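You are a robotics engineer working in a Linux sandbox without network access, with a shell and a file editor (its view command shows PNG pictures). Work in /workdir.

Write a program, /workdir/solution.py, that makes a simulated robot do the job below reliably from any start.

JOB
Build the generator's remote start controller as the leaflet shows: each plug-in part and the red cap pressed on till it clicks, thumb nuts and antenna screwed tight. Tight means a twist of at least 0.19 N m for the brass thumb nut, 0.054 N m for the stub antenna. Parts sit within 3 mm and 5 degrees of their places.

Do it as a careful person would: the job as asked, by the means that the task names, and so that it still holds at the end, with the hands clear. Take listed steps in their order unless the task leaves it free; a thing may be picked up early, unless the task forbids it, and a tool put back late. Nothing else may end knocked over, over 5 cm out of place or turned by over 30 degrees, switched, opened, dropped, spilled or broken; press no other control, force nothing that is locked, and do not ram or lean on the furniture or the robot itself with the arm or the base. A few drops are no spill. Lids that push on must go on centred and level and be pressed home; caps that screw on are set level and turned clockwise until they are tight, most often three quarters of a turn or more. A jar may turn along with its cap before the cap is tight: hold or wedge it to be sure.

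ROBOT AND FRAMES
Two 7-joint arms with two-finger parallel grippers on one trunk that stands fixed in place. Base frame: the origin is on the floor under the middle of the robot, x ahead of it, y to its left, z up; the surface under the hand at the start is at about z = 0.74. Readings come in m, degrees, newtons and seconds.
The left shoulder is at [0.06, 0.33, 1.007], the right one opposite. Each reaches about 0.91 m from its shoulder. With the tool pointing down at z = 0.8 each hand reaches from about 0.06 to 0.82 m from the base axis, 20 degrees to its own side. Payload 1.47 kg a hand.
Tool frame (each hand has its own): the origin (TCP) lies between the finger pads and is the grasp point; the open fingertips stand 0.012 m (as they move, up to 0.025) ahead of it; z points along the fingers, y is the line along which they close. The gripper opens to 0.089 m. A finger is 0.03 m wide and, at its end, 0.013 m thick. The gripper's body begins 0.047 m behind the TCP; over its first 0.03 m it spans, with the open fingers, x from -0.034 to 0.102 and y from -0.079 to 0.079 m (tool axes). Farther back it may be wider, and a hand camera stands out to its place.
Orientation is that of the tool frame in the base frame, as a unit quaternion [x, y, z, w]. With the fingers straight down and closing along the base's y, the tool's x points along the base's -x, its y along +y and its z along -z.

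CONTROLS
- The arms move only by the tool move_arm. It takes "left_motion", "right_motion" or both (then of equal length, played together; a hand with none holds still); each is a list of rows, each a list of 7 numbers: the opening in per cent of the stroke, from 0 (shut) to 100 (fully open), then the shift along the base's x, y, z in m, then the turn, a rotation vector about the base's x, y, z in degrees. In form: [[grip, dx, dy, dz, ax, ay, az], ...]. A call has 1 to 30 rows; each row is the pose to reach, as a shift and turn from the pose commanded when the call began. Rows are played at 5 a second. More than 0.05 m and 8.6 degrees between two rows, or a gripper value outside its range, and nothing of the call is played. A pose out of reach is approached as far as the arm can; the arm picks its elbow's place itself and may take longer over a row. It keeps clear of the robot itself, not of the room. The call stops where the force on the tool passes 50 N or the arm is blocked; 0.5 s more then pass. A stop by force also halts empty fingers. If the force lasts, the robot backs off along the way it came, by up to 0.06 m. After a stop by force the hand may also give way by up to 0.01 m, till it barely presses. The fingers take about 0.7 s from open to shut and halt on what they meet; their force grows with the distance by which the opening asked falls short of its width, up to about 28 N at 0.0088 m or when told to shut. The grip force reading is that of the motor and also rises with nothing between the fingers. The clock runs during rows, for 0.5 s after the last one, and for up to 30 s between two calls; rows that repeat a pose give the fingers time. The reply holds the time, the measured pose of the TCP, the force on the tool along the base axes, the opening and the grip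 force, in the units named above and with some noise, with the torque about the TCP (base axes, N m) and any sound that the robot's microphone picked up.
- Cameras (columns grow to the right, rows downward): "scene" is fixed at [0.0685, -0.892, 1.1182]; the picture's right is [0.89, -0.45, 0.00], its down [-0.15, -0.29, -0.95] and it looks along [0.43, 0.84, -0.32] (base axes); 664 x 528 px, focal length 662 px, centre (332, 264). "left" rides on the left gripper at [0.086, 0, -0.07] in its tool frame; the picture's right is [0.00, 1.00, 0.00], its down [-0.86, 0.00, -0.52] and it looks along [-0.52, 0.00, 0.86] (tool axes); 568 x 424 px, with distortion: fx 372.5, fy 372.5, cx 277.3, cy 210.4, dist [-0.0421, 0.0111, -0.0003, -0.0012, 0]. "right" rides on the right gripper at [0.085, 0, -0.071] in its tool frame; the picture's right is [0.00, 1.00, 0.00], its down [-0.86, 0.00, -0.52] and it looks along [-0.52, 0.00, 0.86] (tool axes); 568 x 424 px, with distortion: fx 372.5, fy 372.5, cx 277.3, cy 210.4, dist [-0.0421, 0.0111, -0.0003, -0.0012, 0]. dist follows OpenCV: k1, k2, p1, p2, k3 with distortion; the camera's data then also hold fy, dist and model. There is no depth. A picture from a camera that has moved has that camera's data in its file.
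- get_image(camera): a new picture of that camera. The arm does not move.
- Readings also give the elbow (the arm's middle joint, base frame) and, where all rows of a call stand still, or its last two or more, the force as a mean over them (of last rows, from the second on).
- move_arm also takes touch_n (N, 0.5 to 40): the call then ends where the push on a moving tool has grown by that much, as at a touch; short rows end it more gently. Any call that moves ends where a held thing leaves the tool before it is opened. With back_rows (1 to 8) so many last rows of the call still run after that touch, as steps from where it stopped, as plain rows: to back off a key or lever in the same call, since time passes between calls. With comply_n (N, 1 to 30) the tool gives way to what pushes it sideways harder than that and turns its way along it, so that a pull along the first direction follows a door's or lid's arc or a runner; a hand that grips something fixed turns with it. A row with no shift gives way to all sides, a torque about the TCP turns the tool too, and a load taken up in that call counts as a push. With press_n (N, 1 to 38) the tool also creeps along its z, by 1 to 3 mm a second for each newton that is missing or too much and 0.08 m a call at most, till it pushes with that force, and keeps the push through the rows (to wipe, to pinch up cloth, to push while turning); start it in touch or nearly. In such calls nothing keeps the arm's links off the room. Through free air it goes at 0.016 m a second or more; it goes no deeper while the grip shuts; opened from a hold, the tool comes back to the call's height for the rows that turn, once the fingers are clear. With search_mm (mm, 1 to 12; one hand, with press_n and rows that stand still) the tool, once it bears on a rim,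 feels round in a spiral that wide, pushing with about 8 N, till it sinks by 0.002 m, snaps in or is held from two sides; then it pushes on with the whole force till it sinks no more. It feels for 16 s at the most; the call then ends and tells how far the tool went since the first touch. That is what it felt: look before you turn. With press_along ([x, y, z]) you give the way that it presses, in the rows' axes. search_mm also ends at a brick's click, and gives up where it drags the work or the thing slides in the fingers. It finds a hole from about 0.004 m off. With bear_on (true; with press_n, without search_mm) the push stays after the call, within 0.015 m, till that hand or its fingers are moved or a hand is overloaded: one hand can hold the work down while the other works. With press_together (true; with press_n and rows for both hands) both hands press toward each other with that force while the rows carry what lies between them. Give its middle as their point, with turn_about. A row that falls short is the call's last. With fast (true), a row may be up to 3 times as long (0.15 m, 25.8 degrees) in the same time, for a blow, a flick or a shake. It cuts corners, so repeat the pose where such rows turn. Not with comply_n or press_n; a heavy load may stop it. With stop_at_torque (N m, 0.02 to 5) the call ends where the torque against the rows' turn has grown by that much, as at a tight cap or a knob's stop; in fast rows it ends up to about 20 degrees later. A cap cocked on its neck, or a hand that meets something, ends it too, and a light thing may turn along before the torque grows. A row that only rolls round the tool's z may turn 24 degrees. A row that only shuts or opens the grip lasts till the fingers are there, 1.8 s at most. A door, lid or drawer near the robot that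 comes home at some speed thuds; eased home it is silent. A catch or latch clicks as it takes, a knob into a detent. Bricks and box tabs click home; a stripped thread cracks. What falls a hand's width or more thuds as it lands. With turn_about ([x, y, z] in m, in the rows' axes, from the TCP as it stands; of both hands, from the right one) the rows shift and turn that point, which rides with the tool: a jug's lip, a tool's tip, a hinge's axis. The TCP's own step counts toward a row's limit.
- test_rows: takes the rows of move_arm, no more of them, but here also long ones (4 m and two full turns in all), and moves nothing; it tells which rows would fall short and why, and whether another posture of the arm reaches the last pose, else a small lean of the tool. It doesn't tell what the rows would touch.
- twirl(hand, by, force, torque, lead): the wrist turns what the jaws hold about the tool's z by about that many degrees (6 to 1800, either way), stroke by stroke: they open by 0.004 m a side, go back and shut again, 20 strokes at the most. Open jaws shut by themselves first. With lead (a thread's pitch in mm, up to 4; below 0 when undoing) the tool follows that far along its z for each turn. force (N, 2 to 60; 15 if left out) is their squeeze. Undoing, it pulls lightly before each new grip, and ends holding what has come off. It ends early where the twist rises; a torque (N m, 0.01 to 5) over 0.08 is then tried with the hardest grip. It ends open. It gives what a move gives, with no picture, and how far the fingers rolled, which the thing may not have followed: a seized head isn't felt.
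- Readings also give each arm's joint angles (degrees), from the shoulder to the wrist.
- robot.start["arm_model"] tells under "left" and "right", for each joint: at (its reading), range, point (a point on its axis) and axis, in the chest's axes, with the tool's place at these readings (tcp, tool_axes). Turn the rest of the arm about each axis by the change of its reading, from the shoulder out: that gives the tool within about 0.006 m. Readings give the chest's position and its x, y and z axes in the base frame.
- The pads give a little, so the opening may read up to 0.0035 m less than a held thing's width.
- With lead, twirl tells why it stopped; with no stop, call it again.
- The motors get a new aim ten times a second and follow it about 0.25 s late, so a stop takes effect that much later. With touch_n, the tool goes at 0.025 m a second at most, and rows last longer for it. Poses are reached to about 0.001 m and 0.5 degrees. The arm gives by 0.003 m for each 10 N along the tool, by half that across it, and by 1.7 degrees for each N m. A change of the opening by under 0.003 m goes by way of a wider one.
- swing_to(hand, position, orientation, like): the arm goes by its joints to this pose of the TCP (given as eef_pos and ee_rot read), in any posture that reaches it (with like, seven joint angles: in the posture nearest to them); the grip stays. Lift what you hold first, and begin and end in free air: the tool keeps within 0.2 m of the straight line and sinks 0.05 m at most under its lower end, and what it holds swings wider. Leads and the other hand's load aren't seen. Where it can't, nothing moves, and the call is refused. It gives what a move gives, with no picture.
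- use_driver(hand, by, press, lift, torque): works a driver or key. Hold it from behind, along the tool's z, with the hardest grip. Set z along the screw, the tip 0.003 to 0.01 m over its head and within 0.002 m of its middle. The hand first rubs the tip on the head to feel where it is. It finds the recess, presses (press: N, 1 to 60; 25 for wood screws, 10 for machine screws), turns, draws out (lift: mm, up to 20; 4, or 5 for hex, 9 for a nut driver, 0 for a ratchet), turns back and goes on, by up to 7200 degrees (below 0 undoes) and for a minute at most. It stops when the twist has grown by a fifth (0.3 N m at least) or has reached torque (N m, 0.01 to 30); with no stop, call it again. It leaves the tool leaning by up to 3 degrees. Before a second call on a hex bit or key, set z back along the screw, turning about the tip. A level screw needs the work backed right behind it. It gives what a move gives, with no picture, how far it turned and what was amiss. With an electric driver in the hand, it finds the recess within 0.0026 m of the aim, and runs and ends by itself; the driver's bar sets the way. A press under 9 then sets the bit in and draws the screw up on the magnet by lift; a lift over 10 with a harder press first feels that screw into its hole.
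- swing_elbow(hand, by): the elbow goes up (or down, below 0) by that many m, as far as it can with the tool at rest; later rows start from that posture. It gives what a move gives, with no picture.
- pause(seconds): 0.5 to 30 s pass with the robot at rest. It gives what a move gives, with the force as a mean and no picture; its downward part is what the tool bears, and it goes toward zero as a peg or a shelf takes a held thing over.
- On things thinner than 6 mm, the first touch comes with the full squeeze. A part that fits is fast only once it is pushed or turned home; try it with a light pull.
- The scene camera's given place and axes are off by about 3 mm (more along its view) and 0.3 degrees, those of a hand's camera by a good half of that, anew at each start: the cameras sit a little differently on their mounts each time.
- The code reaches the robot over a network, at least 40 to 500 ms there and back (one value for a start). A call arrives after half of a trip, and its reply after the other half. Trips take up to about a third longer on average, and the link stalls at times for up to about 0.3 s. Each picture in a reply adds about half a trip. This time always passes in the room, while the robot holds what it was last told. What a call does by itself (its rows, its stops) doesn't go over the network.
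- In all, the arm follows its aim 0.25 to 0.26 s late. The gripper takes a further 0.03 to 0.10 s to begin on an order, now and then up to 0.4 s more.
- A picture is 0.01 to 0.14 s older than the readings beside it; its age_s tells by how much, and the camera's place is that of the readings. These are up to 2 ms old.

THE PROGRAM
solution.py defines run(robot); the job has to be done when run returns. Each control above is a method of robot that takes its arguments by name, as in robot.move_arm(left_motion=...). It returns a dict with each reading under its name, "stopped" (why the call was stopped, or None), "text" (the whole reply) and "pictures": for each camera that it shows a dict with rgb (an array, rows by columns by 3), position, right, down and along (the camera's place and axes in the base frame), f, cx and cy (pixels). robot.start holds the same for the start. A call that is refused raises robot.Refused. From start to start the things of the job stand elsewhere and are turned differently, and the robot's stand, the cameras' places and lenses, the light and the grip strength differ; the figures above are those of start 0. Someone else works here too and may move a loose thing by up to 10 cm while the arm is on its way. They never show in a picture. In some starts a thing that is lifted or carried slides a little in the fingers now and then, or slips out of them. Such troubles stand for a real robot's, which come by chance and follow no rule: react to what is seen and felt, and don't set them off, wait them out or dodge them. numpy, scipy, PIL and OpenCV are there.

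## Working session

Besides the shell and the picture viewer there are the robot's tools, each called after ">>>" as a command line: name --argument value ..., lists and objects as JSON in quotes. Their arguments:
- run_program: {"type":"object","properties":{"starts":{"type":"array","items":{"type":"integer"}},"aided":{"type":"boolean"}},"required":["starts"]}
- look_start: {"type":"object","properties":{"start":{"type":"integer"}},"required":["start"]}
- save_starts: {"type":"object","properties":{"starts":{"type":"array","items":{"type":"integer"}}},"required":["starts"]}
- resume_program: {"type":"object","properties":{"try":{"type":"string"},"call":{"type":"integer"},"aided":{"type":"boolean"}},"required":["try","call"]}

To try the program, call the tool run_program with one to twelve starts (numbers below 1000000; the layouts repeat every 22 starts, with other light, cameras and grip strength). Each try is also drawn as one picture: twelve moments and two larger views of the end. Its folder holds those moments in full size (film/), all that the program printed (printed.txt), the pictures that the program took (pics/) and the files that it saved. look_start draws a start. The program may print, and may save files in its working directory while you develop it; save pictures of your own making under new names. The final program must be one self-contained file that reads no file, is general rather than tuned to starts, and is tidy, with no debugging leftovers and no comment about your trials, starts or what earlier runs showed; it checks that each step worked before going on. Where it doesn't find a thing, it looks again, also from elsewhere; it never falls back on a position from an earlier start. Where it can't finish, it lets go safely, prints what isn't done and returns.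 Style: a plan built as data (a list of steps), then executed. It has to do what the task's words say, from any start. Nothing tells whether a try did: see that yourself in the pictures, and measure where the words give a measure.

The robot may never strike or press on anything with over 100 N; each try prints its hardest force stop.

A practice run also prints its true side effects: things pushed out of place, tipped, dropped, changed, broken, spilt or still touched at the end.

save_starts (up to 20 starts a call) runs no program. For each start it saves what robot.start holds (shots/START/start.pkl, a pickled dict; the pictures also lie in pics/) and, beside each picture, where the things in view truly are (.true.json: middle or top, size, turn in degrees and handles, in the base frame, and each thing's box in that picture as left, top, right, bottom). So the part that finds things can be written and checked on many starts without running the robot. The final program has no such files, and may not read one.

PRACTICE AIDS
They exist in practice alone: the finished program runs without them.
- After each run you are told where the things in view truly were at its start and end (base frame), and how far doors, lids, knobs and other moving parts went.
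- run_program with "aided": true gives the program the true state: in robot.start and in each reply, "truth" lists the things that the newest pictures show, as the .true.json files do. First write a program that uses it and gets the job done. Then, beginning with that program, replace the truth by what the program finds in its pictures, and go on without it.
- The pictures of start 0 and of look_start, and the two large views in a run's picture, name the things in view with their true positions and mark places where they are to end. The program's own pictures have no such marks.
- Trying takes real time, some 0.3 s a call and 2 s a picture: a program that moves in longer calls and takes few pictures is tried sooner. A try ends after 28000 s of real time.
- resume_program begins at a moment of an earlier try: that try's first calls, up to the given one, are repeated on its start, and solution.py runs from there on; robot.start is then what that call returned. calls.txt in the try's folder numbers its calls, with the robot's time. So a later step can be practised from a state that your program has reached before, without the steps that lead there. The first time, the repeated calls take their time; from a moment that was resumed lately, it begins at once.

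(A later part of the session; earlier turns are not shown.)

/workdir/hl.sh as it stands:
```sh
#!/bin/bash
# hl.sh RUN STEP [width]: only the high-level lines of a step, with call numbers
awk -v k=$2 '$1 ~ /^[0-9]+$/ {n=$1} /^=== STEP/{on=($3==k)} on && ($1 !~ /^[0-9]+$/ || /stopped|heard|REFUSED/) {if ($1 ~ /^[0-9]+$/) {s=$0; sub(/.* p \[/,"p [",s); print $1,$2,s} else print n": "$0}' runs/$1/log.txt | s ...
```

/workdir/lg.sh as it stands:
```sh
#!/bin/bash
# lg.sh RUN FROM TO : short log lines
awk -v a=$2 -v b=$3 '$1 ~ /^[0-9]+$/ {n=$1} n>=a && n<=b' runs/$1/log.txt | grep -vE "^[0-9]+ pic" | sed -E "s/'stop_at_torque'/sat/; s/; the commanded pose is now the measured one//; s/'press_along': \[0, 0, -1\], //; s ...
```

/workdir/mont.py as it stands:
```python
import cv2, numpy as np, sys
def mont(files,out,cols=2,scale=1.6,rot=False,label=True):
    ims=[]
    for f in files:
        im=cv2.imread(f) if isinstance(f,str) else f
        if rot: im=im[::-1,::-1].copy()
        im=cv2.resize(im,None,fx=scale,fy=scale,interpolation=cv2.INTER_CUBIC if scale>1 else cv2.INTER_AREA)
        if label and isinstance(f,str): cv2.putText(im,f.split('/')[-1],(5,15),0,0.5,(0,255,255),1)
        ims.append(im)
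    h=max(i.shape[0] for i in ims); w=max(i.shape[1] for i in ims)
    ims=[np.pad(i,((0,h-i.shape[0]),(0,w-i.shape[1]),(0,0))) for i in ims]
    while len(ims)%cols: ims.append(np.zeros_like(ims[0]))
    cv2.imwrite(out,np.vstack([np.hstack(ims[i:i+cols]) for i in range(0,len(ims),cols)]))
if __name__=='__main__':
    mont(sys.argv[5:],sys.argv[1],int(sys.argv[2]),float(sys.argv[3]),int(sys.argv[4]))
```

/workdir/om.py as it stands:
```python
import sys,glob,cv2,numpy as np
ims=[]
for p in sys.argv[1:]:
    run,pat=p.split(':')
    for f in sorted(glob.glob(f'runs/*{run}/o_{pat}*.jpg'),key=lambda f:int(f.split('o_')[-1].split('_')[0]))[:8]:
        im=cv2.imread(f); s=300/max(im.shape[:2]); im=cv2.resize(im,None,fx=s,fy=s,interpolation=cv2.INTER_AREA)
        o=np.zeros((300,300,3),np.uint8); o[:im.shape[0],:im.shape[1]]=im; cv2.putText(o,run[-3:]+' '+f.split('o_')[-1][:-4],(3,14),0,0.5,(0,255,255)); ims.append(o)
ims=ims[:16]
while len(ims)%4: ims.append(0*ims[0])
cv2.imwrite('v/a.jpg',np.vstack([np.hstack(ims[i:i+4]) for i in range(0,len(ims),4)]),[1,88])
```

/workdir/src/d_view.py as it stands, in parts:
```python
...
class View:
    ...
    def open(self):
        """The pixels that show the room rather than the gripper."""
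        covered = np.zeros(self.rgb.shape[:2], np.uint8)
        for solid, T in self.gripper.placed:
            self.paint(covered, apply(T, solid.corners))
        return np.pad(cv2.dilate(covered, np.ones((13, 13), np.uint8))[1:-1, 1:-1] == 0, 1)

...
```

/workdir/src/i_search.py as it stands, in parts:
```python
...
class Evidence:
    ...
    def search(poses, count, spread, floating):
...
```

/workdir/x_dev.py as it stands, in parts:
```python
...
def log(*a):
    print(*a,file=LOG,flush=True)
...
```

```bash
cd /workdir; ./lg.sh 029_start168 172 200 170; ./hl.sh 029_start168 1 150| tail -n +13 | head -40
```

```text
172 mv l 395.4 {touch_n: 3.5 n: 8 to: [0 -0.5 -0.2 -22.7 -0.2 -0.1 -0.0]} p [540.5 44.8 806.0] F [0 1.9 0.9] T [-0.02 0.07 0.05] g 24.9 23.4 STOP6: TOUCH; 
HEIGHT 6.6 off [0.5 0.6]
HEIGHT 6.6 off [0.5 0.6]
RELEASE brass thumb nut [544.9 37.82 776.84 -0.36 -0.31 120.3]
173 mv l 396.5 {n: 1 to: [34 0 0 0 0 0 0.0]} p [539.7 43.3 805.8] F [0.4 0.4 0.4] T [-0.03 0 0.01] g 30 0.1
174 mv l 397.7 {n: 3 to: [34 0 0 45.0 0 0 0.0]} p [540 44.0 851.4] F [-0.2 0 -0.3] T [0.02 0.05 0.0] g 30 0.0
ROLL -84 23
175 mv l 398.6 {n: 1 to: [34 0 0 0 0 0 0.0]} p [540 43.9 851.2] F [-0.2 -0.7 0.1] T [-0.04 0.01 0.01] g 30 0.1
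176 swing l 400.1  p [544.1 36.8 844.5] F [-0.4 -0.2 -0.3] T [-0.04 -0.06 0.0] g 30 0.1
177 mv l 401.2 {n: 2 to: [34 0.3 0.4 -24.0 0 0 0.3]} p [545.1 37.9 822.5] F [-0.1 -0.5 -0.6] T [-0.03 -0.01 0.0] g 30 0.0
178 mv l 402.0 {n: 1 to: [34 -0.7 -0.7 -2.0 -0.2 0 -0.4]} p [544.2 36.7 819.9] F [-0.7 -0.3 -0.4] T [-0.02 0.04 0.03] g 30 0.0
179 mv l 402.9 {n: 1 to: [34 0.2 0.5 0.6 -0.2 0 0.1]} p [545.1 38.4 821.1] F [0 0.5 -0.4] T [-0.05 0.02 -0.02] g 30 0.0
180 mv l 404.5 {touch_n: 5 n: 5 to: [34 -0.7 -1.2 -21.0 0.4 -0.2 -0.0]} p [543.2 35.5 800.1] F [0.4 0.9 0.5] T [0 0.05 0.02] g 30 0.0
181 mv l 406.0 {n: 1 to: [22 0 0 0 0 0 0.0]} p [545.2 36.0 800.4] F [1.6 1.2 0.9] T [0.02 -0.04 0.01] g 25.1 13.8
182 mv l 407.1 {n: 1 to: [33 0 0 0 0 0 0.0]} p [543.1 35.2 800.2] F [-0.2 0 -0.6] T [0.01 -0.01 0.02] g 29.2 0.1
183 mv l 407.9 {n: 1 to: [33 1.3 2.0 -0.1 0 0.3 -0.2]} p [545.2 37.9 799.2] F [0.2 0.6 -0.7] T [0 0.05 0.03] g 29.2 0.1
184 twirl l 413.5 {by: 23 force: 15 torque: 0.2} p [545.1 37.5 799.0] F [0.7 0.6 0.4] T [0 0.02 0.02] g 37.8 0 fingers rolled: 23.0 strokes: 1
TWIST False
185 mv l 414.7 {n: 3 to: [33 -0.1 -0.5 1.1 -0.2 -0.3 23.3]} p [544.9 38.1 800.2] F [0 0.8 -0.9] T [0 -0.01 0.01] g 29.9 0.1
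186 mv l 426.4 {sat: 0.1 n: 30 to: [33 0 0 0 0 0 0.0]} p [544.3 37.9 801.1] F [-0.2 0.7 0.3] T [0.04 0 0.01] g 28.8 0.1
187 mv l 427.2 {n: 1 to: [33 0.7 -0.9 -1.0 0.2 0 -0.5]} p [545.3 35.9 799.7] F [-0.9 1.6 0.1] T [0.02 0.01 0.0] g 28.8 0.0
188 mv l 438.8 {sat: 0.1 n: 30 to: [33 0 0 0 0 0 0.0]} p [545.8 36.2 799.3] F [-0.2 0.2 0.3] T [-0.02 0.01 0.01] g 29.4 0.1
189 mv l 439.7 {n: 1 to: [33 -0.8 0.8 0.8 0.1 0.1 -0.0]} p [544.5 36.4 800.2] F [-0.4 0.3 -0.2] T [-0.03 0.02 0.01] g 29.4 0.0
190 mv l 452.1 {sat: 0.1 n: 30 to: [33 0 0 0 0 0 0.0]} p [544.8 36.4 800.4] F [-1.3 -1.3 0.2] T [0.02 0 -0.02] g 28.7 0.0
191 mv l 452.9 {n: 1 to: [33 0.2 0.6 -0.3 -0.2 0 0.4]} p [544.1 38.1 799.4] F [-0.2 -0.3 -0.6] T [-0.01 -0.03 0.01] g 28.7 0.1
192 mv l 465.0 {sat: 0.1 n: 30 to: [33 0 0 0 0 0 0.0]} p [545.0 38.8 799.8] F [-0.8 -0.5 0.1] T [0 0 -0.04] g 29.1 0.0
193 mv l 465.9 {n: 1 to: [33 0 -1.8 0.3 0 0.2 -0.0]} p [544.9 36.5 800.3] F [-0.4 0.6 0.3] T [-0.01 0 0.02] g 29.1 0.0
194 mv l 478.1 {sat: 0.1 n: 30 to: [33 0 0 0 0 0 0.0]} p [545.5 36.6 800.0] F [0.1 -0.5 0.3] T [0 0 0.0] g 28.9 0.1
195 mv l 478.9 {n: 1 to: [33 -0.5 0.4 0.1 -0.1 -0.1 0.1]} p [545.5 36.7 799.9] F [-0.1 0.2 0.1] T [0.01 0 0.03] g 28.9 0.1
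196 mv l 490.7 {sat: 0.1 n: 30 to: [33 0 0 0 0 0 0.0]} p [545.0 36.8 799.9] F [0.3 -0.5 0.0] T [0.02 0.01 0.01] g 29.2 0.0
197 mv l 491.6 {n: 1 to: [33 0 0.2 0.2 0 0.2 -0.4]} p [544.4 36.6 801.0] F [-0.3 -0.6 -0.8] T [-0.01 0 0.0] g 29.2 0.0
198 mv l 503.6 {sat: 0.1 n: 30 to: [33 0 0 0 0 0 0.0]} p [545.1 37.7 800.7] F [-0.2 0.6 0.5] T [-0.01 -0.01 -0.02] g 28.7 0.1
199 mv l 504.5 {n: 1 to: [33 -0.1 -0.7 -0.6 0.2 -0.2 -0.0]} p [544.6 35.8 801.0] F [0.2 0.6 0.1] T [0 0.01 0.01] g 28.7 0.1
200 mv l 512.5 {sat: 0.1 n: 30 to: [33 0 0 0 0 0 0.0]} p [544.8 36.8 800.5] F [-0.2 -0.1 -0.2] T [-0.03 -0.02 -0.01] g 29.3 0.0
218 move_ p [544.9 37.4 800.1] F [1.3 0 0.0] g 24.4 14.5 STOP28: the torque grew by the amount asked
221: TWIST False
223 move_ p [545.0 37.2 800.6] F [1.7 -1.0 0.9] g 24.7 12.5 STOP3: the torque grew by the amount asked
226: TWIST False
228 move_ p [544.8 36.8 799.7] F [0.9 -0.6 -0.1] g 24.8 12.4 STOP3: the torque grew by the amount asked
231: TWIST False
233 move_ p [544.9 37.3 799.3] F [-0.2 1.5 -0.1] g 24.5 12.1 STOP3: the torque grew by the amount asked
236: TWIST False
238 move_ p [544.9 37.6 801.1] F [-0.2 1.0 0.2] g 24.7 12.4 STOP3: the torque grew by the amount asked
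241: TWIST False
243 move_ p [545.1 37.4 800.0] F [0.8 -0.2 0.0] g 24.8 12.4 STOP3: the torque grew by the amount asked
246: TWIST False
248 move_ p [544.9 36.1 799.3] F [1.2 0.9 -0.2] g 24.8 11.8 STOP3: the torque grew by the amount asked
251: TWIST False
253 move_ p [545.0 36.8 800.2] F [1.5 -0.5 -0.2] g 25.0 12.1 STOP3: the torque grew by the amount asked
256: TWIST False
258 move_ p [545.2 36.3 800.8] F [-0.1 0.2 0.2] g 25.2 12.6 STOP3: the torque grew by the amount asked
261: TWIST False
263 move_ p [544.8 37.9 800.0] F [1.5 -1.5 -0.7] g 25.4 14.0 STOP3: the torque grew by the amount asked
266: TWIST False
268 move_ p [545.0 37.4 799.3] F [-0.2 -0.3 -0.1] g 24.6 12.4 STOP3: the torque grew by the amount asked
271: TWIST False
273 move_ p [544.8 38.1 799.7] F [1.1 0.9 0.0] g 25.0 12.1 STOP3: the torque grew by the amount asked
276: TWIST False
278 move_ p [545.0 38.0 800.7] F [0.7 0.9 -0.3] g 24.9 12.4 STOP3: the torque grew by the amount asked
280: RECOVER the nut did not get tight on its seat
287: RISE 1.5 2 1021 2.5 0.58 
287: ROLL -84 23
296: TWIST False
298 move_ p [545.0 36.7 800.8] F [0.5 -0.1 -0.5] g 24.9 13.4 STOP3: the torque grew by the amount asked
301: TWIST False
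303 move_ p [544.9 37.1 800.6] F [0.4 -0.1 -0.3] g 25.3 13.1 STOP8: the torque grew by the amount asked
306: TWIST False
308 move_ p [545.0 37.1 799.8] F [1.2 1.3 0.4] g 25.1 12.9 STOP3: the torque grew by the amount asked
311: TWIST False
313 move_ p [544.9 36.7 800.2] F [1.1 -1.0 0.3] g 24.7 12.5 STOP3: the torque grew by the amount asked
316: TWIST False
318 move_ p [544.7 37.8 800.1] F [1.5 0.2 0.6] g 24.6 13.2 STOP3: the torque grew by the amount asked
321: TWIST False
323 move_ p [545.0 37.7 799.8] F [0.2 1.3 0.6] g 24.9 12.7 STOP3: the torque grew by the amount asked
```

```bash
cd /workdir; ./lg.sh 029_start170 943 961 190; ./lg.sh 029_start170 1339 1343 190; python3 om.py '029_start170:o_9[456]*'
```

```text
HOLD [-0.4 -0.3 0 0 0.8 0.1] 732 1.2 0.46 TRUTH d [0.3 -0.4 -0.3] tilt 1/0 yaw 90/90
944 mv r 2583.8 {n: 2 to: [0 2.0 -0.4 -13.6 0 0.8 0.2]} p [545.9 26.2 835.1] F [0.2 0.2 -0.3] T [0.01 -0.04 0.0] g 21.5 27.2
945 mv r 2584.9 {n: 1 to: [0 -0.8 -0.2 -0.4 0.4 0 -0.3]} p [545.2 25.0 834.0] F [-0.3 0.2 0.1] T [-0.01 -0.04 0.0] g 21.5 28.2
946 mv r 2586.1 {n: 1 to: [0 -0.1 1.0 0.7 0 -0.1 0.3]} p [545.6 27.5 835.5] F [-0.2 0.4 0.1] T [0.01 0.03 -0.01] g 21.5 28.0
947 mv r 2587.9 {touch_n: 3.5 n: 5 to: [0 -0.5 -1.5 -14.8 -0.3 0.1 -0.2]} p [546.2 27.2 830.7] F [-0.2 -0.1 -0.8] T [0.01 -0.05 -0.04] g 21.5 27.3 STOP4: TOUCH; 
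HEIGHT 7.0 off [1.2 1.4]
948 mv r 2605.3 {press_n: 10 search_mm: 4 n: 2 to: [0 0 0 0 0 0 0.0]} p [547.7 29.5 826.1] F [2.8 4.0 2.0] T [0.2 -0.11 0.03] g 21.5 28.2 went: [0.0015 0.0024 -0.0046]
949 swing r 2606.4  p [547.8 29.5 826.1] F [0.8 1.3 0.2] T [0.05 -0.05 -0.01] g 21.5 28.1
HEIGHT 2.5 off [1.7 1.9]
950 mv r 2608.3 {press_n: 15 n: 5 to: [0 0 0 0 0 0 0.0]} p [547.9 29.6 825.7] F [-5.0 -4.9 14.8] T [-0.17 0.26 0.05] g 21.5 28.2
951 swing r 2609.4  p [547.8 29.6 825.7] F [-0.7 0.6 0.5] T [0.03 -0.02 0.01] g 21.5 27.5
952 mv r 2611.2 {press_n: 22 n: 5 to: [0 0 0 0 0 0 0.0]} p [548.0 29.8 825.6] F [-8.7 -8.1 20.8] T [-0.29 0.34 -0.03] g 21.5 28.1
953 swing r 2612.4  p [547.8 29.6 825.6] F [0 -0.6 1.5] T [0.03 -0.03 0.01] g 21.5 27.7
RELEASE cube relay [542.48 28.1 786.22 -0.73 3.3 90.0]
954 mv r 2613.7 {n: 1 to: [29 0 0 0 0 0 0.0]} p [547.8 29.6 825.7] F [0.4 0 0.0] T [0.01 0 -0.02] g 25.5 0.0
955 mv r 2615.2 {n: 3 to: [29 0 0 45.0 0 0 0.0]} p [549.1 29.0 871.9] F [0.7 0.8 0.6] T [0.02 0 0.01] g 25.5 0.0
956 swing r 2620.8  p [521.6 13.2 890.8] F [-0.4 0.6 -0.6] T [0.03 0.01 -0.04] g 25.5 0.0
957 mv r 2621.9 {n: 1 to: [29 0 0 0 0 0 0.0]} p [521.6 13.1 891.0] F [-0.1 0.3 0.1] T [-0.03 0.02 0.01] g 25.5 0.0
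959 swing r 2625.5  p [527.4 49.7 891.0] F [0.8 0.6 0.0] T [0.01 0 -0.02] g 25.5 0.0
960 mv r 2626.5 {n: 1 to: [29 0 0 0 0 0 0.0]} p [527.4 49.7 891.2] F [-0.7 0.8 -0.1] T [0.02 0.01 -0.01] g 25.5 0.1
RISE None 2 1935 1.9 0.15 TRUTH d [-1.1 -1.7 -1.9] tilt 0/4 yaw 90/90
RECOVER the cube relay is not where it was
1339 mv l 3765.9 {n: 1 to: [90 1.0 0.5 0.6 0 0 0.2]} p [719.5 38.4 851.4] F [0.4 -0.1 0.9] T [0 0 0.0] g 80.5 0.0
1340 mv l 3767.7 {touch_n: 5 n: 4 to: [90 0.5 0.4 -19.2 0 0 0.2]} p [720.4 39.8 832.8] F [0.3 -0.2 0.2] T [0 -0.04 -0.02] g 80.5 0.0
1341 mv l 3769.6 {n: 1 to: [0 0 0 0 0 0 0.0]} p [720.1 39.3 833.3] F [0.1 0.2 0.3] T [-0.44 -0.24 -0.05] g 70.1 27.4
1342 mv l 3772.3 {touch_n: 15 n: 2 to: [0 0 0 45.0 0 0 0.0]} p [718.7 39.5 876.9] F [-0.8 -0.3 -2.9] T [-0.02 0 0.0] g 70.1 27.8
TRAVEL there is no clear way left [493.45 49.55 928.3 0.48 175.01 -0.02] [-1.0 10 37.0 115.0 -11.0 54.0 -139.0] [10 61.0 36.0 46.0 -34.0 76.0 -147.0]
RECOVER there is no clear way
1343 mv l 3775.6 {n: 3 to: [0 0 0 45.0 0 0 0.0]} p [718.9 40.4 922.8] F [0.5 -0.5 -2.6] T [0 0.02 -0.02] g 70.1 28.0
TRAVEL there is no clear way left [720.07 38.78 868.3 4.77 174.95 -0.21] [10 62.0 35.0 46.0 -34.0 75.0 -147.0] [13.0 62.0 35.0 36.0 -33.0 84.0 -150.0]
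RECOVER there is no clear wayTraceback (most recent call last):
  File "/workdir/om.py", line 10, in <module>
    cv2.imwrite('v/a.jpg',np.vstack([np.hstack(ims[i:i+4]) for i in range(0,len(ims),4)]),[1,88])
                          ~~~~~~~~~^^^^^^^^^^^^^^^^^^^^^^^^^^^^^^^^^^^^^^^^^^^^^^^^^^^^^^
    return _nx.concatenate(arrs, 0, dtype=dtype, casting=casting)
           ~~~~~~~~~~~~~~~^^^^^^^^^^^^^^^^^^^^^^^^^^^^^^^^^^^^^^^
ValueError: need at least one array to concatenate
```

```bash
cd /workdir; ./lg.sh 029_start168 217 226 230; grep -n "TWIST True" runs/029_start168/log.txt | head -1;  ./lg.sh 029_start168 866 882 230 | grep -E "twirl|TWIST|STOP"; grep -h twirl runs/029_start168/log.txt | sed -E 's/.*(fingers rolled.*)/\1/' | sort | uniq -c | sort -rn | head -8 | cut -c1-200
```

```text
217 mv l 608.0 {n: 1 to: [33 -0.2 0.3 0.5 0.2 0 -0.0]} p [544.5 37.9 800.3] F [0.2 -0.4 0.4] T [-0.01 0.04 -0.01] g 28.9 0.0
218 mv l 618.9 {sat: 0.1 n: 30 to: [33 0 0 0 0 0 0.0]} p [544.9 37.4 800.1] F [1.3 0 0.0] T [-0.04 0.06 -0.08] g 24.4 14.5 STOP28: the torque grew by the amount asked
219 mv l 620 {n: 1 to: [33 0 0 0 0 0 0.0]} p [544.9 37.4 800.1] F [-0.1 0.4 0.3] T [0.01 0.02 0.0] g 29.2 0.0
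220 mv l 621.2 {n: 3 to: [33 0.1 -0.4 0 0.1 0.2 19.0]} p [544.1 37.8 799.8] F [0.9 -0.6 -0.1] T [-0.03 0.01 -0.01] g 29.2 0.0
221 twirl l 626.9 {by: 23 force: 15 torque: 0.2} p [544.6 37.5 799.9] F [0.5 -0.4 0.4] T [0.01 -0.03 -0.01] g 37.6 0.1 fingers rolled: 23.0 strokes: 1
TWIST False
222 mv l 628.1 {n: 3 to: [33 -0.1 -0.3 0.2 0.1 0.2 22.7]} p [545.5 38.1 801.1] F [0.1 0.5 0.4] T [0.01 -0.01 0.01] g 28.9 0.1
223 mv l 629.5 {sat: 0.1 n: 30 to: [33 0 0 0 0 0 0.0]} p [545.0 37.2 800.6] F [1.7 -1.0 0.9] T [-0.02 0 0.04] g 24.7 12.5 STOP3: the torque grew by the amount asked
224 mv l 630.5 {n: 1 to: [33 0 0 0 0 0 0.0]} p [545.1 36.8 801.1] F [-0.1 0.7 -0.4] T [0 0.02 -0.02] g 29.2 0.2
225 mv l 631.6 {n: 1 to: [33 -0.6 0.4 -1.0 0.1 -0.2 7.4]} p [544.0 37.5 799.7] F [0.6 0.1 0.0] T [-0.02 -0.02 -0.01] g 29.2 0.0
226 twirl l 636.5 {by: 23 force: 15 torque: 0.2} p [545.0 37.5 800.0] F [-0.5 -0.4 -0.8] T [-0.01 -0.01 0.02] g 38.9 0.1 fingers rolled: 23.0 strokes: 1
TWIST False
1069:TWIST True
866 mv l 1997.9 {sat: 0.1 n: 30 to: [33 0 0 0 0 0 0.0]} p [545.0 38.4 800.4] F [0.7 -0.8 0.4] T [0.03 0.01 0.03] g 25.1 13.7 STOP3: the torque grew by the amount asked
869 twirl l 2005.9 {by: 23 force: 15 torque: 0.2} p [545.2 37.8 800.0] F [0.8 -0.4 0.6] T [-0.01 0 -0.03] g 37.9 0 fingers rolled: 23.0 strokes: 1
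TWIST False
871 mv l 2008.7 {sat: 0.1 n: 30 to: [33 0 0 0 0 0 0.0]} p [544.9 36.6 800.0] F [0.3 1.3 -0.1] T [0 -0.04 -0.01] g 24.6 13.5 STOP3: the torque grew by the amount asked
874 twirl l 2021.8 {by: 23 force: 15 torque: 0.2} p [544.8 37.5 800.0] F [-1.2 0.4 0.6] T [-0.01 0.02 0.04] g 37.7 0 fingers rolled: 1.0 strokes: 2 stopped: the twist at the wrist rose to the torque asked for
877 twirl l 2036.7 {by: 23 force: 15 torque: 0.27} p [545.3 37.6 800.2] F [0.3 -0.7 -0.3] T [0.01 -0.01 -0.01] g 37.7 0.1 fingers rolled: 23.0 strokes: 2
880 twirl l 2045.4 {by: 23 force: 15 torque: 0.27} p [545.0 36.9 801.3] F [0.3 -0.4 -0.4] T [-0.03 0 0.0] g 37.3 0.1 fingers rolled: 23.0 strokes: 1
TWIST True
    118 fingers rolled: 23.0 strokes: 1
      7 fingers rolled: 23.0 strokes: 2
      3 fingers rolled: 42.0 strokes: 1
      3 fingers rolled: 36.0 strokes: 1
      3 fingers rolled: 1.0 strokes: 2 stopped: the twist at the wrist rose to the torque asked for
      2 fingers rolled: 2.0 strokes: 2 stopped: the twist at the wrist rose to the torque asked for
      1 fingers rolled: 720.0 strokes: 5
      1 fingers rolled: 42.0 strokes: 2
```

```bash
cd /workdir; ./hl.sh 029_start183 17 130| head -24; ./hl.sh 029_start175 9 130| tail -n +23 | grep -v THERE | head -12; grep -h -B1 -A1 "^TRAVEL" runs/029_start{169,171,172,173,174,175}/log.txt | grep "no clear" | cut -c1-220 | head -20
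```

```text
2069: === STEP 17 nut cpu 929
2076: INSPECT nut at [549.0 293.0 747.0] tilt 180 moved 7.3 support 0.57 cpu 5 
2076: TAKE nut right tilt 60 30 firm 0.72 slack 0.006 width 0.025 goal [524.16 -330.9 781.3] 90
2080: THERE True 494 2.5 0.49 
2090: HOLD [1.1 0.3 0.6 0.7 -1.1 -0.3] 497 -0.4 0.48 
2091: RELEASE nut [522.01 -331.12 776.89 -90.78 52.09 90.6]
2099: INSPECT nut at [517.0 -325.0 772.0] tilt 90 moved 5.0 support 0.32 cpu 4 
2099: TAKE nut right tilt 30 60 firm 1.24 slack 0.006 width 0.025 goal [520.56 -324.66 760.0] 0
2102: THERE True 525 0.5 0.41 
2110 swing p [453.6 -339.1 820.0] F [0.5 -4.4 -0.5] g 0 22.9 stopped (right hand): the held thing left the tool
2110: TRAVEL the right arm did not get where it was sent right [517.44 -342.39 822.19 -99.84 -83.78 -57.65] [-58.0 31.0 36.0 123.0
2110: RECOVER the nut is not where it was
2123: INSPECT nut at [480 -344.0 770.0] tilt 67.5 moved 11.0 support 0.27 cpu 4 
2123: TAKE nut right tilt 38 30 firm 1.2 slack 0.006 width 0.025 goal [520.56 -324.66 760.0] 0
2126: THERE False 424 1.6 0.06 
2126: RECOVER the nut is not where it was
2139: INSPECT nut at [483.0 -351.0 770.0] tilt 138.8 moved 0 support -0.04 cpu 4 
2139: RECOVER the nut is not where it was
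2152: INSPECT nut at [483.0 -350 766.0] tilt 15.1 moved 0 support 0.09 cpu 4 
2152: RECOVER the nut is not where it was
2165: INSPECT nut at [483.0 -350 769.0] tilt 142.3 moved 0 support -0.01 cpu 5 
2165: RECOVER the nut is not where it was
2264: INSPECT nut at [482.0 -342.0 772.0] tilt 90 moved 0 support 0.05 cpu 5 
2264: RECOVER the nut is not where it was
718: TAKE blue wireless module right tilt 16 15 firm 1.28 slack 0.003 width 0.036000000000000004 goal [526.41 -325.8 767.3] 0
725 move_ p [347.0 -369.3 791.7] F [-0.2 0.9 1.0] g 41.9 0 STOP3: TOUCH; 
725: RECOVER the fingers met something on their way down to the blue wireless module
732: INSPECT blue wireless module at [360 -373.0 752.0] tilt 10.7 moved 0.6 support 0.69 cpu 7 TRUTH d [-0.7 -0.5 0.1] tilt 11/12 
732: TAKE blue wireless module right tilt 27 30 firm 1.35 slack 0.003 width 0.036000000000000004 goal [526.41 -325.8 767.3] 0
738 move_ p [352.8 -368.4 791.5] F [-0.3 -0.9 1.8] g 41.9 0 STOP2: TOUCH; 
738: RECOVER the fingers met something on their way down to the blue wireless module
745: INSPECT blue wireless module at [360 -373.0 753.0] tilt 12.4 moved 0.9 support 0.68 cpu 7 TRUTH d [-0.5 -0.1 0.5] tilt 12/12 
745: TAKE blue wireless module right tilt 16 15 firm 1.28 slack 0.003 width 0.036000000000000004 goal [526.41 -325.8 767.3] 0
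751 move_ p [347.6 -369.4 791.9] F [0 1.4 3.1] g 41.9 1.0 STOP3: TOUCH; 
751: GAVE UP the fingers met something on their way down to the blue wireless module
751: RECOVER None
TRAVEL there is no clear way left [753.07, 383.68, 841.71, -6.52, 173.06, 0.31] [-26.0, 53.0, 35.0, 69.0, -32.0, 60.0, -165.0] [40.0, 69.0, 26.0, 33.0, -25.0, 81.0, -29.0]
TRAVEL there is no clear way left [775.35, 382.52, 844.58, -147.87, -92.98, -11.81] [-17.0, 62.0, 35.0, 50.0, -41.0, 73.0, 77.0] [40.0, 69.0, 26.0, 33.0, -25.0, 81.0, -29.0]
TRAVEL there is no clear way left [774.28, 386.92, 844.58, 155.06, -81.88, 12.49] [-23.0, 61.0, 35.0, 52.0, -24.0, 68.0, -53.0] [40.0, 69.0, 26.0, 33.0, -25.0, 81.0, -29.0]
TRAVEL there is no clear way left [763.42, 404.29, 841.71, 81.23, 153.8, -4.91] [-25.0, 60.0, 35.0, 55.0, -25.0, 69.0, 127.0] [40.0, 69.0, 26.0, 33.0, -25.0, 81.0, -29.0]
TRAVEL there is no clear way left [765.74, 364.43, 841.71, -92.68, 147.41, 5.47] [-18.0, 60.0, 35.0, 54.0, -38.0, 72.0, -102.0] [40.0, 69.0, 26.0, 33.0, -25.0, 81.0, -29.0]
TRAVEL there is no clear way left [773.54, 384.41, 844.58, -178.9, -6.75, -14.35] [-24.0, 56.0, 35.0, 64.0, -33.0, 60.0, 15.0] [40.0, 69.0, 26.0, 33.0, -25.0, 81.0, -29.0]
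TRAVEL there is no clear way left [755.48, 395.37, 841.71, 38.53, 169.01, -2.37] [-27.0, 55.0, 35.0, 66.0, -28.0, 62.0, 161.0] [40.0, 69.0, 26.0, 33.0, -25.0, 81.0, -29.0]
TRAVEL there is no clear way left [756.83, 372.36, 841.71, -51.17, 165.73, 2.98] [-23.0, 54.0, 35.0, 65.0, -35.0, 64.0, -132.0] [40.0, 69.0, 26.0, 33.0, -25.0, 81.0, -29.0]
TRAVEL there is no clear way left [774.19, 383.22, 844.58, -168.86, -52.15, -13.51] [-22.0, 57.0, 35.0, 60.0, -38.0, 64.0, 47.0] [40.0, 69.0, 26.0, 33.0, -25.0, 81.0, -29.0]
TRAVEL there is no clear way left [773.57, 385.76, 844.58, 173.06, -39.44, 13.91] [-25.0, 57.0, 35.0, 61.0, -27.0, 61.0, -20.0] [40.0, 69.0, 26.0, 33.0, -25.0, 81.0, -29.0]
TRAVEL there is no clear way left [700.04, 379.61, 880.66, -6.25, 166.07, 0.7] [-33.0, 34.0, 35.0, 96.0, -27.0, 44.0, -164.0] [40.0, 69.0, 26.0, 33.0, -25.0, 81.0, -29.0]
TRAVEL there is no clear way left [704.03, 360.11, 880.66, -27.9, 163.98, 3.33] [-30.0, 35.0, 35.0, 94.0, -32.0, 47.0, -143.0] [40.0, 69.0, 26.0, 33.0, -25.0, 81.0, -29.0]
TRAVEL there is no clear way left [678.91, 377.99, 865.46, -5.87, 156.08, 1.2] [-38.0, 28.0, 35.0, 112.0, -34.0, 24.0, -156.0] [40.0, 69.0, 26.0, 33.0, -25.0, 81.0, -29.0]
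TRAVEL there is no clear way left [393.81, -78.98, 955.66, 125.9, 128.66, 0.0] [19.0, 14.0, 35.0, 104.0, -9.0, 64.0, 148.0] [-2.0, 26.0, 62.0, 104.0, -24.0, 67.0, -173.0]
RECOVER there is no clear way
TRAVEL there is no clear way left [545.52, -197.8, 836.39, 150.87, -98.2, 0.0] [37.0, 70.0, 35.0, 36.0, -33.0, 82.0, -10.0] [-88.0, -37.0, 35.0, 131.0, 21.0, 81.0, 98.0]
RECOVER there is no clear way
TRAVEL there is no clear way left [514.83, 466.71, 841.78, 22.37, 171.8, -1.33] [-53.0, 10.0, 35.0, 131.0, -3.0, 35.0, 149.0] [40.0, 68.0, 23.0, 34.0, -21.0, 80.0, -49.0]
TRAVEL there is no clear way left [532.17, 436.78, 841.78, -106.43, 138.29, 6.33] [-45.0, 14.0, 35.0, 126.0, -21.0, 42.0, -100.0] [40.0, 68.0, 23.0, 34.0, -21.0, 80.0, -49.0]
TRAVEL there is no clear way left [544.76, 484.05, 841.78, 139.21, 107.14, -8.29] [-52.0, 23.0, 35.0, 114.0, -9.0, 52.0, 62.0] [40.0, 68.0, 23.0, 34.0, -21.0, 80.0, -49.0]
```

```bash
cd /workdir; for f in runs/02[2-9]_start*/log.txt; do awk -v r=$(basename $(dirname $f)) '/^TAKE/{t=$0; sub(/^TAKE /,"",t); sub(/ slack.*/,"",t); nt++; n0=n} $1 ~ /^[0-9]+$/ {n=$1} /held thing left/{s=$0; sub(/.* p \[/,"[",s); sub(/ T \[.*/,"",s); print r,$1,$2,"take#"nt,"+"(n-n0),t,s}' $f; done | sed 's/brass thumb //; s/blade //; s/_start/ /' | cut -c1-150; echo; for f in runs/02[2-9]_start*/log.txt; do echo -n "$(basename $(dirname $f) | sed s/_start/:/)=$(grep -c ^TAKE $f) "; done; echo; grep -h "^TAKE" runs/02[2-9]_start*/log.txt | grep -c fuse; grep -c "^PUSH" runs/02[2-9]_start*/log.txt | grep -v ":0"
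```

```text
022 140 931 move_ take#25 +9 clear cover right tilt 5 5 firm 1.68 [706.5, -43.0, 875.8] F [-0.3, -0.7, -0.5]
022 140 932 move_ take#25 +10 clear cover right tilt 5 5 firm 1.68 [706.6, -43.2, 876.0] F [0.2, 0.7, 1.1]
027 146 118 move_ take#2 +11 nut right tilt 28 60 firm 1.46 [535.9, 77.1, 831.7] F [0.0, 0.3, 1.2]
027 146 960 swing take#30 +10 nut left tilt 0 0 firm 1.68 [545.1, 99.0, 829.9] F [0.2, -0.1, 0.5]
027 147 695 swing take#4 +10 yellow fuse right tilt 15 15 firm 0.52 [623.3, -375.4, 828.6] F [-0.2, 0.2, -0.5]
027 148 102 move_ take#2 +9 circuit board left tilt 0 0 firm 1.2 [515.6, 403.4, 812.0] F [0.0, 0.5, 0.1]
027 148 568 swing take#16 +10 blue fuse right tilt 52 35 firm 0.84 [493.3, -31.9, 882.9] F [0.6, -0.2, -0.2]
027 148 870 swing take#29 +10 red timer module left tilt 0 0 firm 0.99 [521.6, 341.6, 802.5] F [-0.7, -0.1, -0.7]
027 148 952 swing take#33 +8 red timer module left tilt 0 0 firm 1.12 [519.7, 340.1, 800.8] F [0.2, -0.1, 0.7]
027 149 230 move_ take#3 +94 nut right tilt 3 0 firm 1.6 [348.0, 88.1, 810.4] F [0.7, -0.4, 2.8]
027 151 393 move_ take#6 +10 green fuse right tilt 0 0 firm 0.65 [418.3, -129.1, 811.4] F [0.5, -0.2, 0.5]
027 151 463 swing take#10 +12 green fuse left tilt 0 0 firm 0.44 [417.6, -95.2, 841.4] F [0.2, 0.2, -1.1]
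029 168 1305 move_ take#15 +21 orange terminal block right tilt 5 5 firm 0.89 [496.5, -30.2, 834.3] F [-0.4, 0.3, 0.3]
029 168 1399 swing take#17 +10 orange terminal block left tilt 30 60 firm 1.48 [549.7, 352.6, 804.3] F [0.4, -0.1, -1.0]
029 168 1880 swing take#34 +12 nut right tilt 0 0 firm 1.68 [530.9, 112.9, 877.1] F [1.1, -0.8, 0.4]
029 169 923 swing take#23 +11 nut left tilt 3 0 firm 1.53 [664.1, -16.6, 918.6] F [-0.6, -1.2, 0.7]
029 170 602 swing take#13 +8 blue wireless module right tilt 0 0 firm 1.6 [450.0, 27.1, 859.7] F [-0.1, 0.6, -0.3]
029 170 1189 swing take#31 +9 cube relay left tilt 0 0 firm 1.58 [548.5, 50.9, 905.8] F [0.3, -0.3, -0.2]
029 171 89 move_ take#1 +11 nut right tilt 14 30 firm 1.58 [448.7, -67.0, 831.5] F [-0.4, 0.6, -0.4]
029 171 677 swing take#15 +8 green terminal block right tilt 0 0 firm 1.68 [366.2, 15.0, 893.7] F [-3.3, 3.7, -0.8]
029 174 125 swing take#3 +8 blue wireless module right tilt 0 0 firm 1.66 [599.1, -395.9, 828.3] F [0.0, 0.9, 0.4]
029 183 465 swing take#9 +41 green fuse left tilt 42 45 firm 0.67 [374.5, 520.4, 1026.2] F [0.6, -1.8, -0.1]
029 183 992 swing take#11 +13 blue fuse right tilt 42 45 firm 0.69 [544.6, -82.9, 912.1] F [-0.1, -0.6, 0.5]
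029 183 1850 swing take#22 +11 cube relay right tilt 30 60 firm 1.37 [492.3, -393.7, 821.1] F [-0.9, -4.7, -2.8]
029 183 1959 swing take#26 +12 nut left tilt 0 0 firm 1.22 [509.7, 340.7, 802.2] F [-0.7, 0.6, 0.0]
029 183 1960 move_ take#26 +13 nut left tilt 0 0 firm 1.22 [509.8, 340.5, 802.4] F [0.9, -0.6, 0.1]
029 183 1982 move_ take#27 +10 nut right tilt 24 0 firm 1.53 [640.9, 183.2, 815.1] F [0.1, 0.1, 0.5]
029 183 2110 swing take#30 +11 nut right tilt 30 60 firm 1.24 [453.6, -339.1, 820.0] F [0.5, -4.4, -0.5]

022:138=38 022:139=38 022:140=37 022:141=33 022:142=32 022:2211=15 023:0=0 024:0=0 025:140=9 025:143=31 025:144=27 025:145=40 026:140=0 027:146=62 027:147=82 027:148=60 027:149=4 027:150=56 027:151=31 028:149=0 029:168=38 029:169=27 029:170=37 029:171=33 029:172=26 029:173=30 029:174=34 029:175=39 029:183=35 
226
runs/022_start140/log.txt:10
runs/027_start146/log.txt:1
runs/027_start148/log.txt:1
runs/027_start150/log.txt:1
runs/029_start170/log.txt:1
runs/029_start172/log.txt:1
runs/029_start173/log.txt:2
```

```bash
cd /workdir; cat om.py; ls runs/029_start175/o_7[12]* runs/029_start172/o_4[3-6]*;  python3 om.py '029_start175:718*'
```

```text
import sys,glob,cv2,numpy as np
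ims=[]
for p in sys.argv[1:]:
    run,pat=p.split(':')
    for f in sorted(glob.glob(f'runs/*{run}/o_{pat}*.jpg'),key=lambda f:int(f.split('o_')[-1].split('_')[0]))[:8]:
        im=cv2.imread(f); s=300/max(im.shape[:2]); im=cv2.resize(im,None,fx=s,fy=s,interpolation=cv2.INTER_AREA)
        o=np.zeros((300,300,3),np.uint8); o[:im.shape[0],:im.shape[1]]=im; cv2.putText(o,run[-3:]+' '+f.split('o_')[-1][:-4],(3,14),0,0.5,(0,255,255)); ims.append(o)
ims=ims[:16]
while len(ims)%4: ims.append(0*ims[0])
cv2.imwrite('v/a.jpg',np.vstack([np.hstack(ims[i:i+4]) for i in range(0,len(ims),4)]),[1,88])
runs/029_start172/o_430_insp0.jpg
runs/029_start172/o_430_insp1.jpg
runs/029_start172/o_444_hold.jpg
runs/029_start172/o_446_hold.jpg
runs/029_start172/o_464_rise.jpg
runs/029_start175/o_718_insp0.jpg
runs/029_start175/o_718_insp1.jpg
```

```bash
cd /workdir; python3 om.py '029_start175:718*' '029_start175:663*' '029_start172:44*' '029_start172:464*' '029_start183:44*' '029_start183:450*' '029_start183:21[0-3]*'; ./lg.sh 029_start175 722 725 170
```

```text
722 mv r 2015.9 {n: 2 to: [47 0.5 0.7 -24.9 -0.1 -0.2 0.2]} p [347.1 -367.4 794.4] F [-0.8 -0.9 -0.2] T [-0.01 -0.03 0.0] g 41.9 0.1
723 mv r 2016.9 {n: 1 to: [47 -0.6 -1.2 0.2 0.1 0.1 -0.3]} p [347.3 -368.9 794.4] F [-0.4 -0.2 0.1] T [0.01 -0.01 -0.01] g 41.9 0.0
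724 mv r 2017.8 {n: 1 to: [47 -0.8 0.3 0.2 0.1 0.2 -0.2]} p [346.4 -368.6 795.5] F [-0.1 0.4 -0.2] T [0.02 -0.03 0.01] g 41.9 0.1
725 mv r 2019.2 {touch_n: 5 n: 5 to: [47 1.7 -3.6 -20.5 -0.2 -0.2 0.3]} p [347.0 -369.3 791.7] F [-0.2 0.9 1.0] T [0.03 0.01 0.0] g 41.9 0 STOP3: TOUCH; 
RECOVER the fingers met something on their way down to the blue wireless module
```

View /workdir/v/a.jpg

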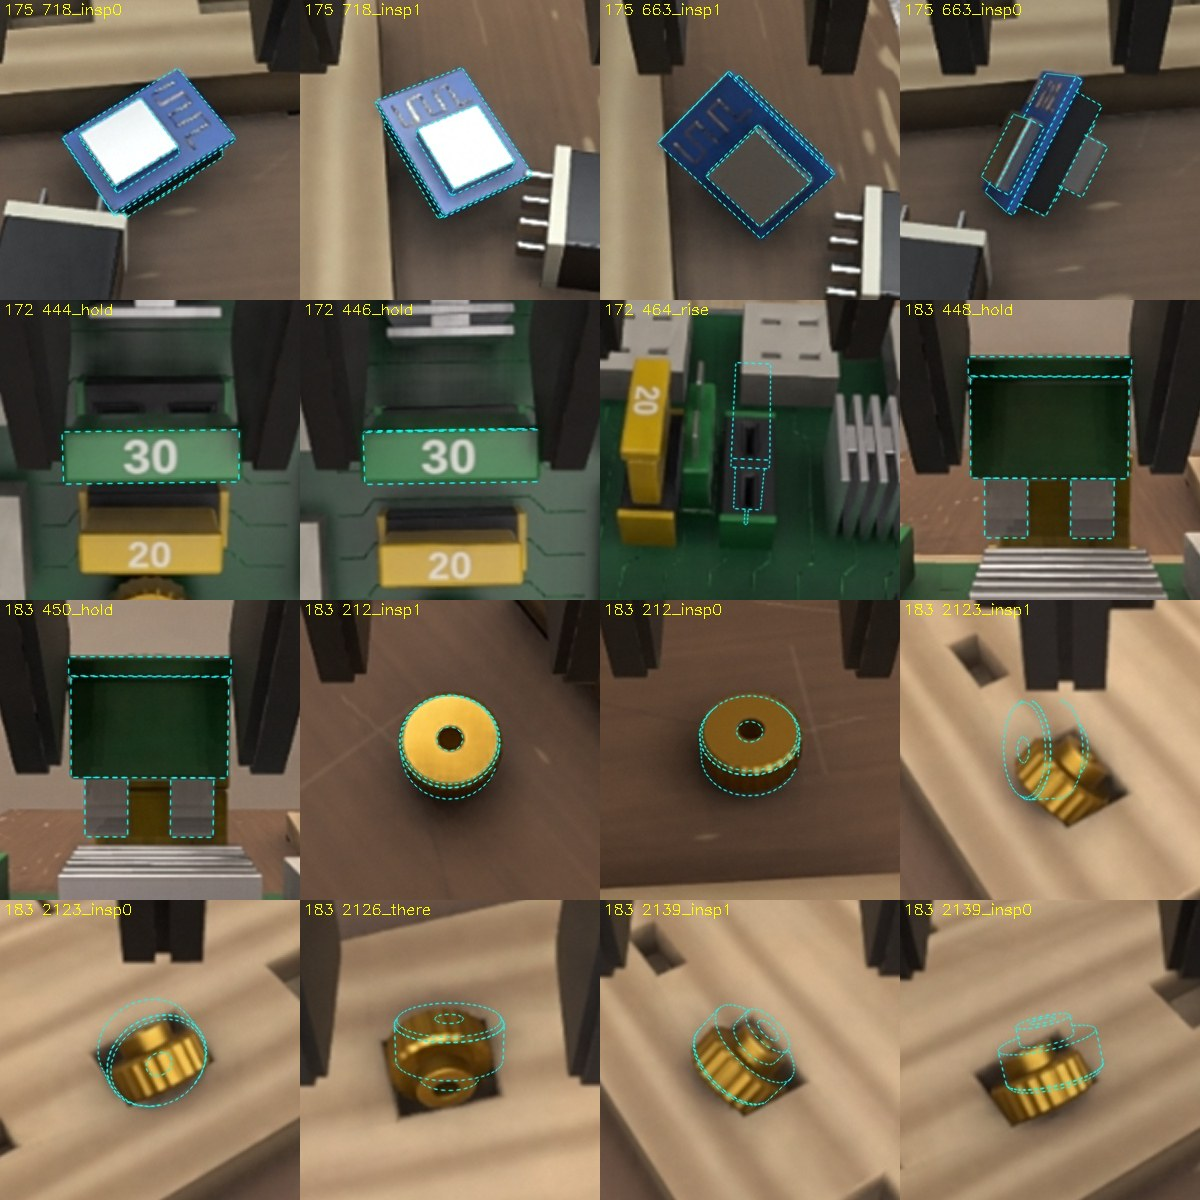

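```bash
cd /workdir; sed -n 40,80p dev.py | cut -c1-220; cat > t34.py <<'EOF'
import re,glob,sys,numpy as np
# first HOLD after each TAKE: correction, and truth after it
rows=[]
for f in sorted(glob.glob('runs/02[2-9]_start*/log.txt')):
    take=None;n=0
    for l in open(f):
        w=l.split()
        if w and w[0].isdigit(): n=w[0]
        if l.startswith('TAKE'): take=l
        m=re.match(r'HOLD \[(.*?)\] (\d+) (\S+) (\S+) TRUTH d \[(.*?)\] tilt (\d+)/(\S+)',l)
        if m and take and sys.argv[1] in take:
            t=re.search(r'tilt (\d+) (\d+) firm (\S+).*\] (\d+)$',take.strip())
            if t[4]=='0': print(f[5:8],f[14:17],n,t[1],t[2],t[3],'|',m[1].replace(',',''),'|',m[2],m[3],m[4],'|',m[5].replace(',',''),m[6]+'/'+m[7])
            take=None
EOF
python3 t34.py fuse | awk -F'|' '{split($4,a," "); split(a[4],b,"/"); split($2,c," "); if (b[2]>2.5 || b[1]>2.5 || a[2]>1.2 || a[2]<-1.2 || a[1]>1.2|| a[1]<-1.2) print; else ok++} END{print ok" fine"}'
```

```text
        im=cv2.warpAffine(np.ascontiguousarray(im),np.array([[1,0,-o[0]],[0,1,-o[1]]]),(2*half,2*half))
    im=cv2.resize(im,None,fx=scale,fy=scale,interpolation=cv2.INTER_CUBIC)
    im=(255*(im/255.)**gamma).astype('uint8')
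    for k,(s,T) in enumerate(items):
        seen=s.edges_seen(apply(inv(T),view.eye))
        P=s.edges.points[seen]; d=s.edges.spans[seen]*0.3
        ok=apply(inv(view.place)@T,P)[:,2]>0.02
        a=(view.project(apply(T,P-d))-o+0.5)*scale-0.5; b=(view.project(apply(T,P+d))-o+0.5)*scale-0.5
        for p,q in zip(a[ok],b[ok]):
            if np.abs(p).max()<5000 and np.abs(q).max()<5000: cv2.line(im,tuple((p*16).astype(int)),tuple((q*16).astype(int)),(255,255,0) if k==0 else (255,0,255),1,cv2.LINE_AA,4)
    return np.ascontiguousarray(im[::-1,::-1])
def sdir(st): return (glob.glob(f'/workdir/runs/009_start{st}')+glob.glob(f'/workdir/runs/010_start{st}'))[0]
def survey(st):
    d=sdir(st); cams={h:Camera() for h in('left','right')}
    V={h:[load_view(f,cams[h]) for f in sorted(glob.glob(d+f'/pics/*{h}.png'))] for h in cams}
    data=pickle.load(open(d+'/data.pkl','rb'))
    th={(t['name'],tuple(t['centre'])):t for n,ts in data['truths'] for t in ts}
    for t in truth(st): th[(t['name'],tuple(t['centre']))]=t
    return V,cams,list(th.values())
BYNAME={k.name:k for k in [BASE,TRAY,PEG_BOARD,LEAFLET,BOARD,COVER,*PARTS]}
def scene(st):
    C=pickle.load(open('/workdir/cal.pkl','rb'))
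    V,cams,th=survey(st)
    for h in cams: cams[h].fix,cams[h].balance=C[st][h][1:]; learn_colours(cams[h],V[h])
    things=[Thing(BYNAME[n],T) for n,T in C[st]['things']]
    return V,cams,th,things
def load_dump(f):
    d=pickle.load(open(f,'rb')); cams=[]
    for fix,bal in d['cams']:
        c=Camera(); c.fix,c.balance=fix,bal; cams.append(c)
    views=[]
    for p in d['views']:
        S=p['stated']; rgb=cv2.imdecode(p['png'],1)
        pic=dict(rgb=rgb,position=S[:3,3],right=S[:3,0],down=S[:3,1],along=S[:3,2],f=np.ravel(p['f'])[0],fy=np.ravel(p['f'])[-1],cx=p['centre'][0],cy=p['centre'][1],dist=p['dist'])
        sol=[]
        for dd,T in p['gripper']:
            s=Solid.__new__(Solid); s.__dict__.update(dd); sol.append((s,T))
        views.append(View(pic,cams[p['cam']],Hull(sol)))
    d['views']=views; d['cams']=cams
    th=[]
    for n,T,fit in d['things']: t=Thing(BYNAME[n],T); t.fitted=t.sure=fit; th.append(t)
022 139 483 32 55 0.5 | 0.2 1.1 4.9 -0.1 12.1 0.0 | 277 1.3 0.55 | 0.7 3.8 -2.3 12/0
022 139 558 62 25 0.64 | -0.7 1.3 1.5 -0.4 -2.7 0.1 | 801 1.9 0.52 | -0.8 1.3 -0.2 2/1
022 140 512 59 25 0.65 | -0.2 -0.3 -0.6 2.2 0.1 -0.5 | 815 2.2 0.59 | -0.5 -0.1 0.5 2/3
022 140 567 61 25 0.63 | 0.4 -0.3 0.5 1.4 2.0 -0.3 | 802 2.0 0.58 | -0.2 0.7 -0.4 3/2
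022 141 448 42 45 0.67 | 0.3 -0.1 0.3 -0.4 -0.0 0.2 | 806 -0.7 0.54 | 0.1 -1.6 -0.3 1/1
022 141 476 37 50 0.48 | 0.7 -0.0 1.6 -0.3 7.2 -0.0 | 806 1.1 0.5 | -0.5 0.6 -0.6 8/1
025 143 395 62 25 0.65 | -1.0 0.3 0.6 -0.7 -2.6 -0.2 | 802 0.4 0.55 | 0.1 0.1 0.4 3/0
025 143 514 58 30 0.62 | 0.1 0.4 0.5 -0.3 -2.8 1.0 | 815 -0.7 0.62 | 0.1 -0.9 0.1 3/2
025 144 438 62 25 0.64 | -0.2 0.2 1.5 -0.4 -2.7 0.0 | 801 1.6 0.51 | -0.5 1.9 -0.1 3/1
025 144 488 62 25 0.64 | 0.2 0.2 2.1 -0.1 -2.7 0.2 | 801 1.8 0.63 | -1.0 0.7 -0.7 3/1
027 147 816 62 25 0.64 | -0.4 0.1 1.7 0.1 -0.6 -0.7 | 802 2.2 0.53 | 0.8 2.4 -0.3 0/0
027 148 400 52 35 0.6 | -0.3 0.2 -0.3 -0.2 -3.3 -0.0 | 802 1.3 0.56 | -0.2 0.4 -0.2 3/0
027 148 541 62 25 0.59 | -0.7 -0.0 0.9 0.8 -2.9 -0.7 | 784 1.1 0.53 | -0.8 1.0 -0.6 3/1
029 168 1042 37 50 0.73 | 0.1 -0.4 0.0 0.0 0.6 -0.2 | 277 0.1 0.37 | -1.1 -1.3 0.2 1/4
029 168 1148 37 50 0.71 | 0.2 0.4 2.0 -0.2 6.4 -0.7 | 277 1.1 0.51 | 0.4 2.4 -0.1 6/1
029 168 1193 3 25 1.58 | -2.3 -0.1 2.6 -0.6 4.5 0.7 | 541 2.4 0.35 | 0.3 1.9 -3.6 4/3
029 168 1237 14 0 1.68 | 1.4 0.2 2.4 -1.2 17.3 1.0 | 802 0.3 0.47 | 0.1 -2.5 -1.7 17/14
029 169 451 59 30 0.74 | 0.4 0.8 1.6 0.0 -3.3 0.0 | 840 1.8 0.54 | -1.0 0.4 0.7 4/1
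029 170 361 37 50 0.71 | 0.9 -0.1 0.6 -0.6 0.8 0.7 | 806 0.2 0.49 | 0.1 -1.3 -0.2 1/1
029 170 419 57 30 0.92 | -0.1 0.1 1.4 -0.1 -3.4 -0.3 | 802 0.3 0.56 | -0.1 0.9 -0.2 3/0
029 170 463 14 0 1.66 | -1.5 -0.1 2.7 -0.8 4.2 -0.6 | 747 3.1 0.5 | -0.5 1.5 -2.0 5/3
029 171 587 52 35 0.62 | -0.5 0.0 1.5 1.0 -1.3 -0.7 | 845 -0.4 0.37 | -0.2 -2.2 -0.6 2/2
029 171 619 57 30 0.87 | 0.7 0.5 3.1 -0.2 -3.5 0.2 | 802 1.7 0.56 | -0.6 1.5 -0.3 4/0
029 172 444 37 50 0.71 | -0.4 -0.0 2.8 0.5 8.2 -0.9 | 277 0.3 0.53 | 0.5 2.2 -2.2 8/1
029 173 380 62 25 0.67 | -1.2 0.6 0.3 0.5 -1.7 0.0 | 801 1.2 0.59 | -0.3 1.3 -0.0 2/1
029 175 391 62 25 0.64 | -0.2 -0.7 1.8 1.1 0.4 -0.5 | 802 0.9 0.6 | -0.3 1.5 -0.7 1/1
029 183 364 37 50 0.69 | -0.2 -0.0 1.7 0.4 5.7 0.9 | 277 1.0 0.64 | -0.2 1.2 -1.1 6/1
029 183 409 28 0 1.48 | -0.4 -0.0 1.8 -1.2 2.2 0.8 | 676 0.6 0.38 | -1.6 -0.1 -0.7 2/4
029 183 448 42 45 0.67 | 3.6 -0.1 2.3 0.3 9.4 -0.3 | 806 0.4 0.55 | 0.6 0.5 0.3 9/2
029 183 961 32 55 0.75 | -2.4 0.4 4.3 -0.7 3.0 -0.3 | 440 1.7 0.46 | 0.0 0.4 -3.5 3/3
56 fine
```

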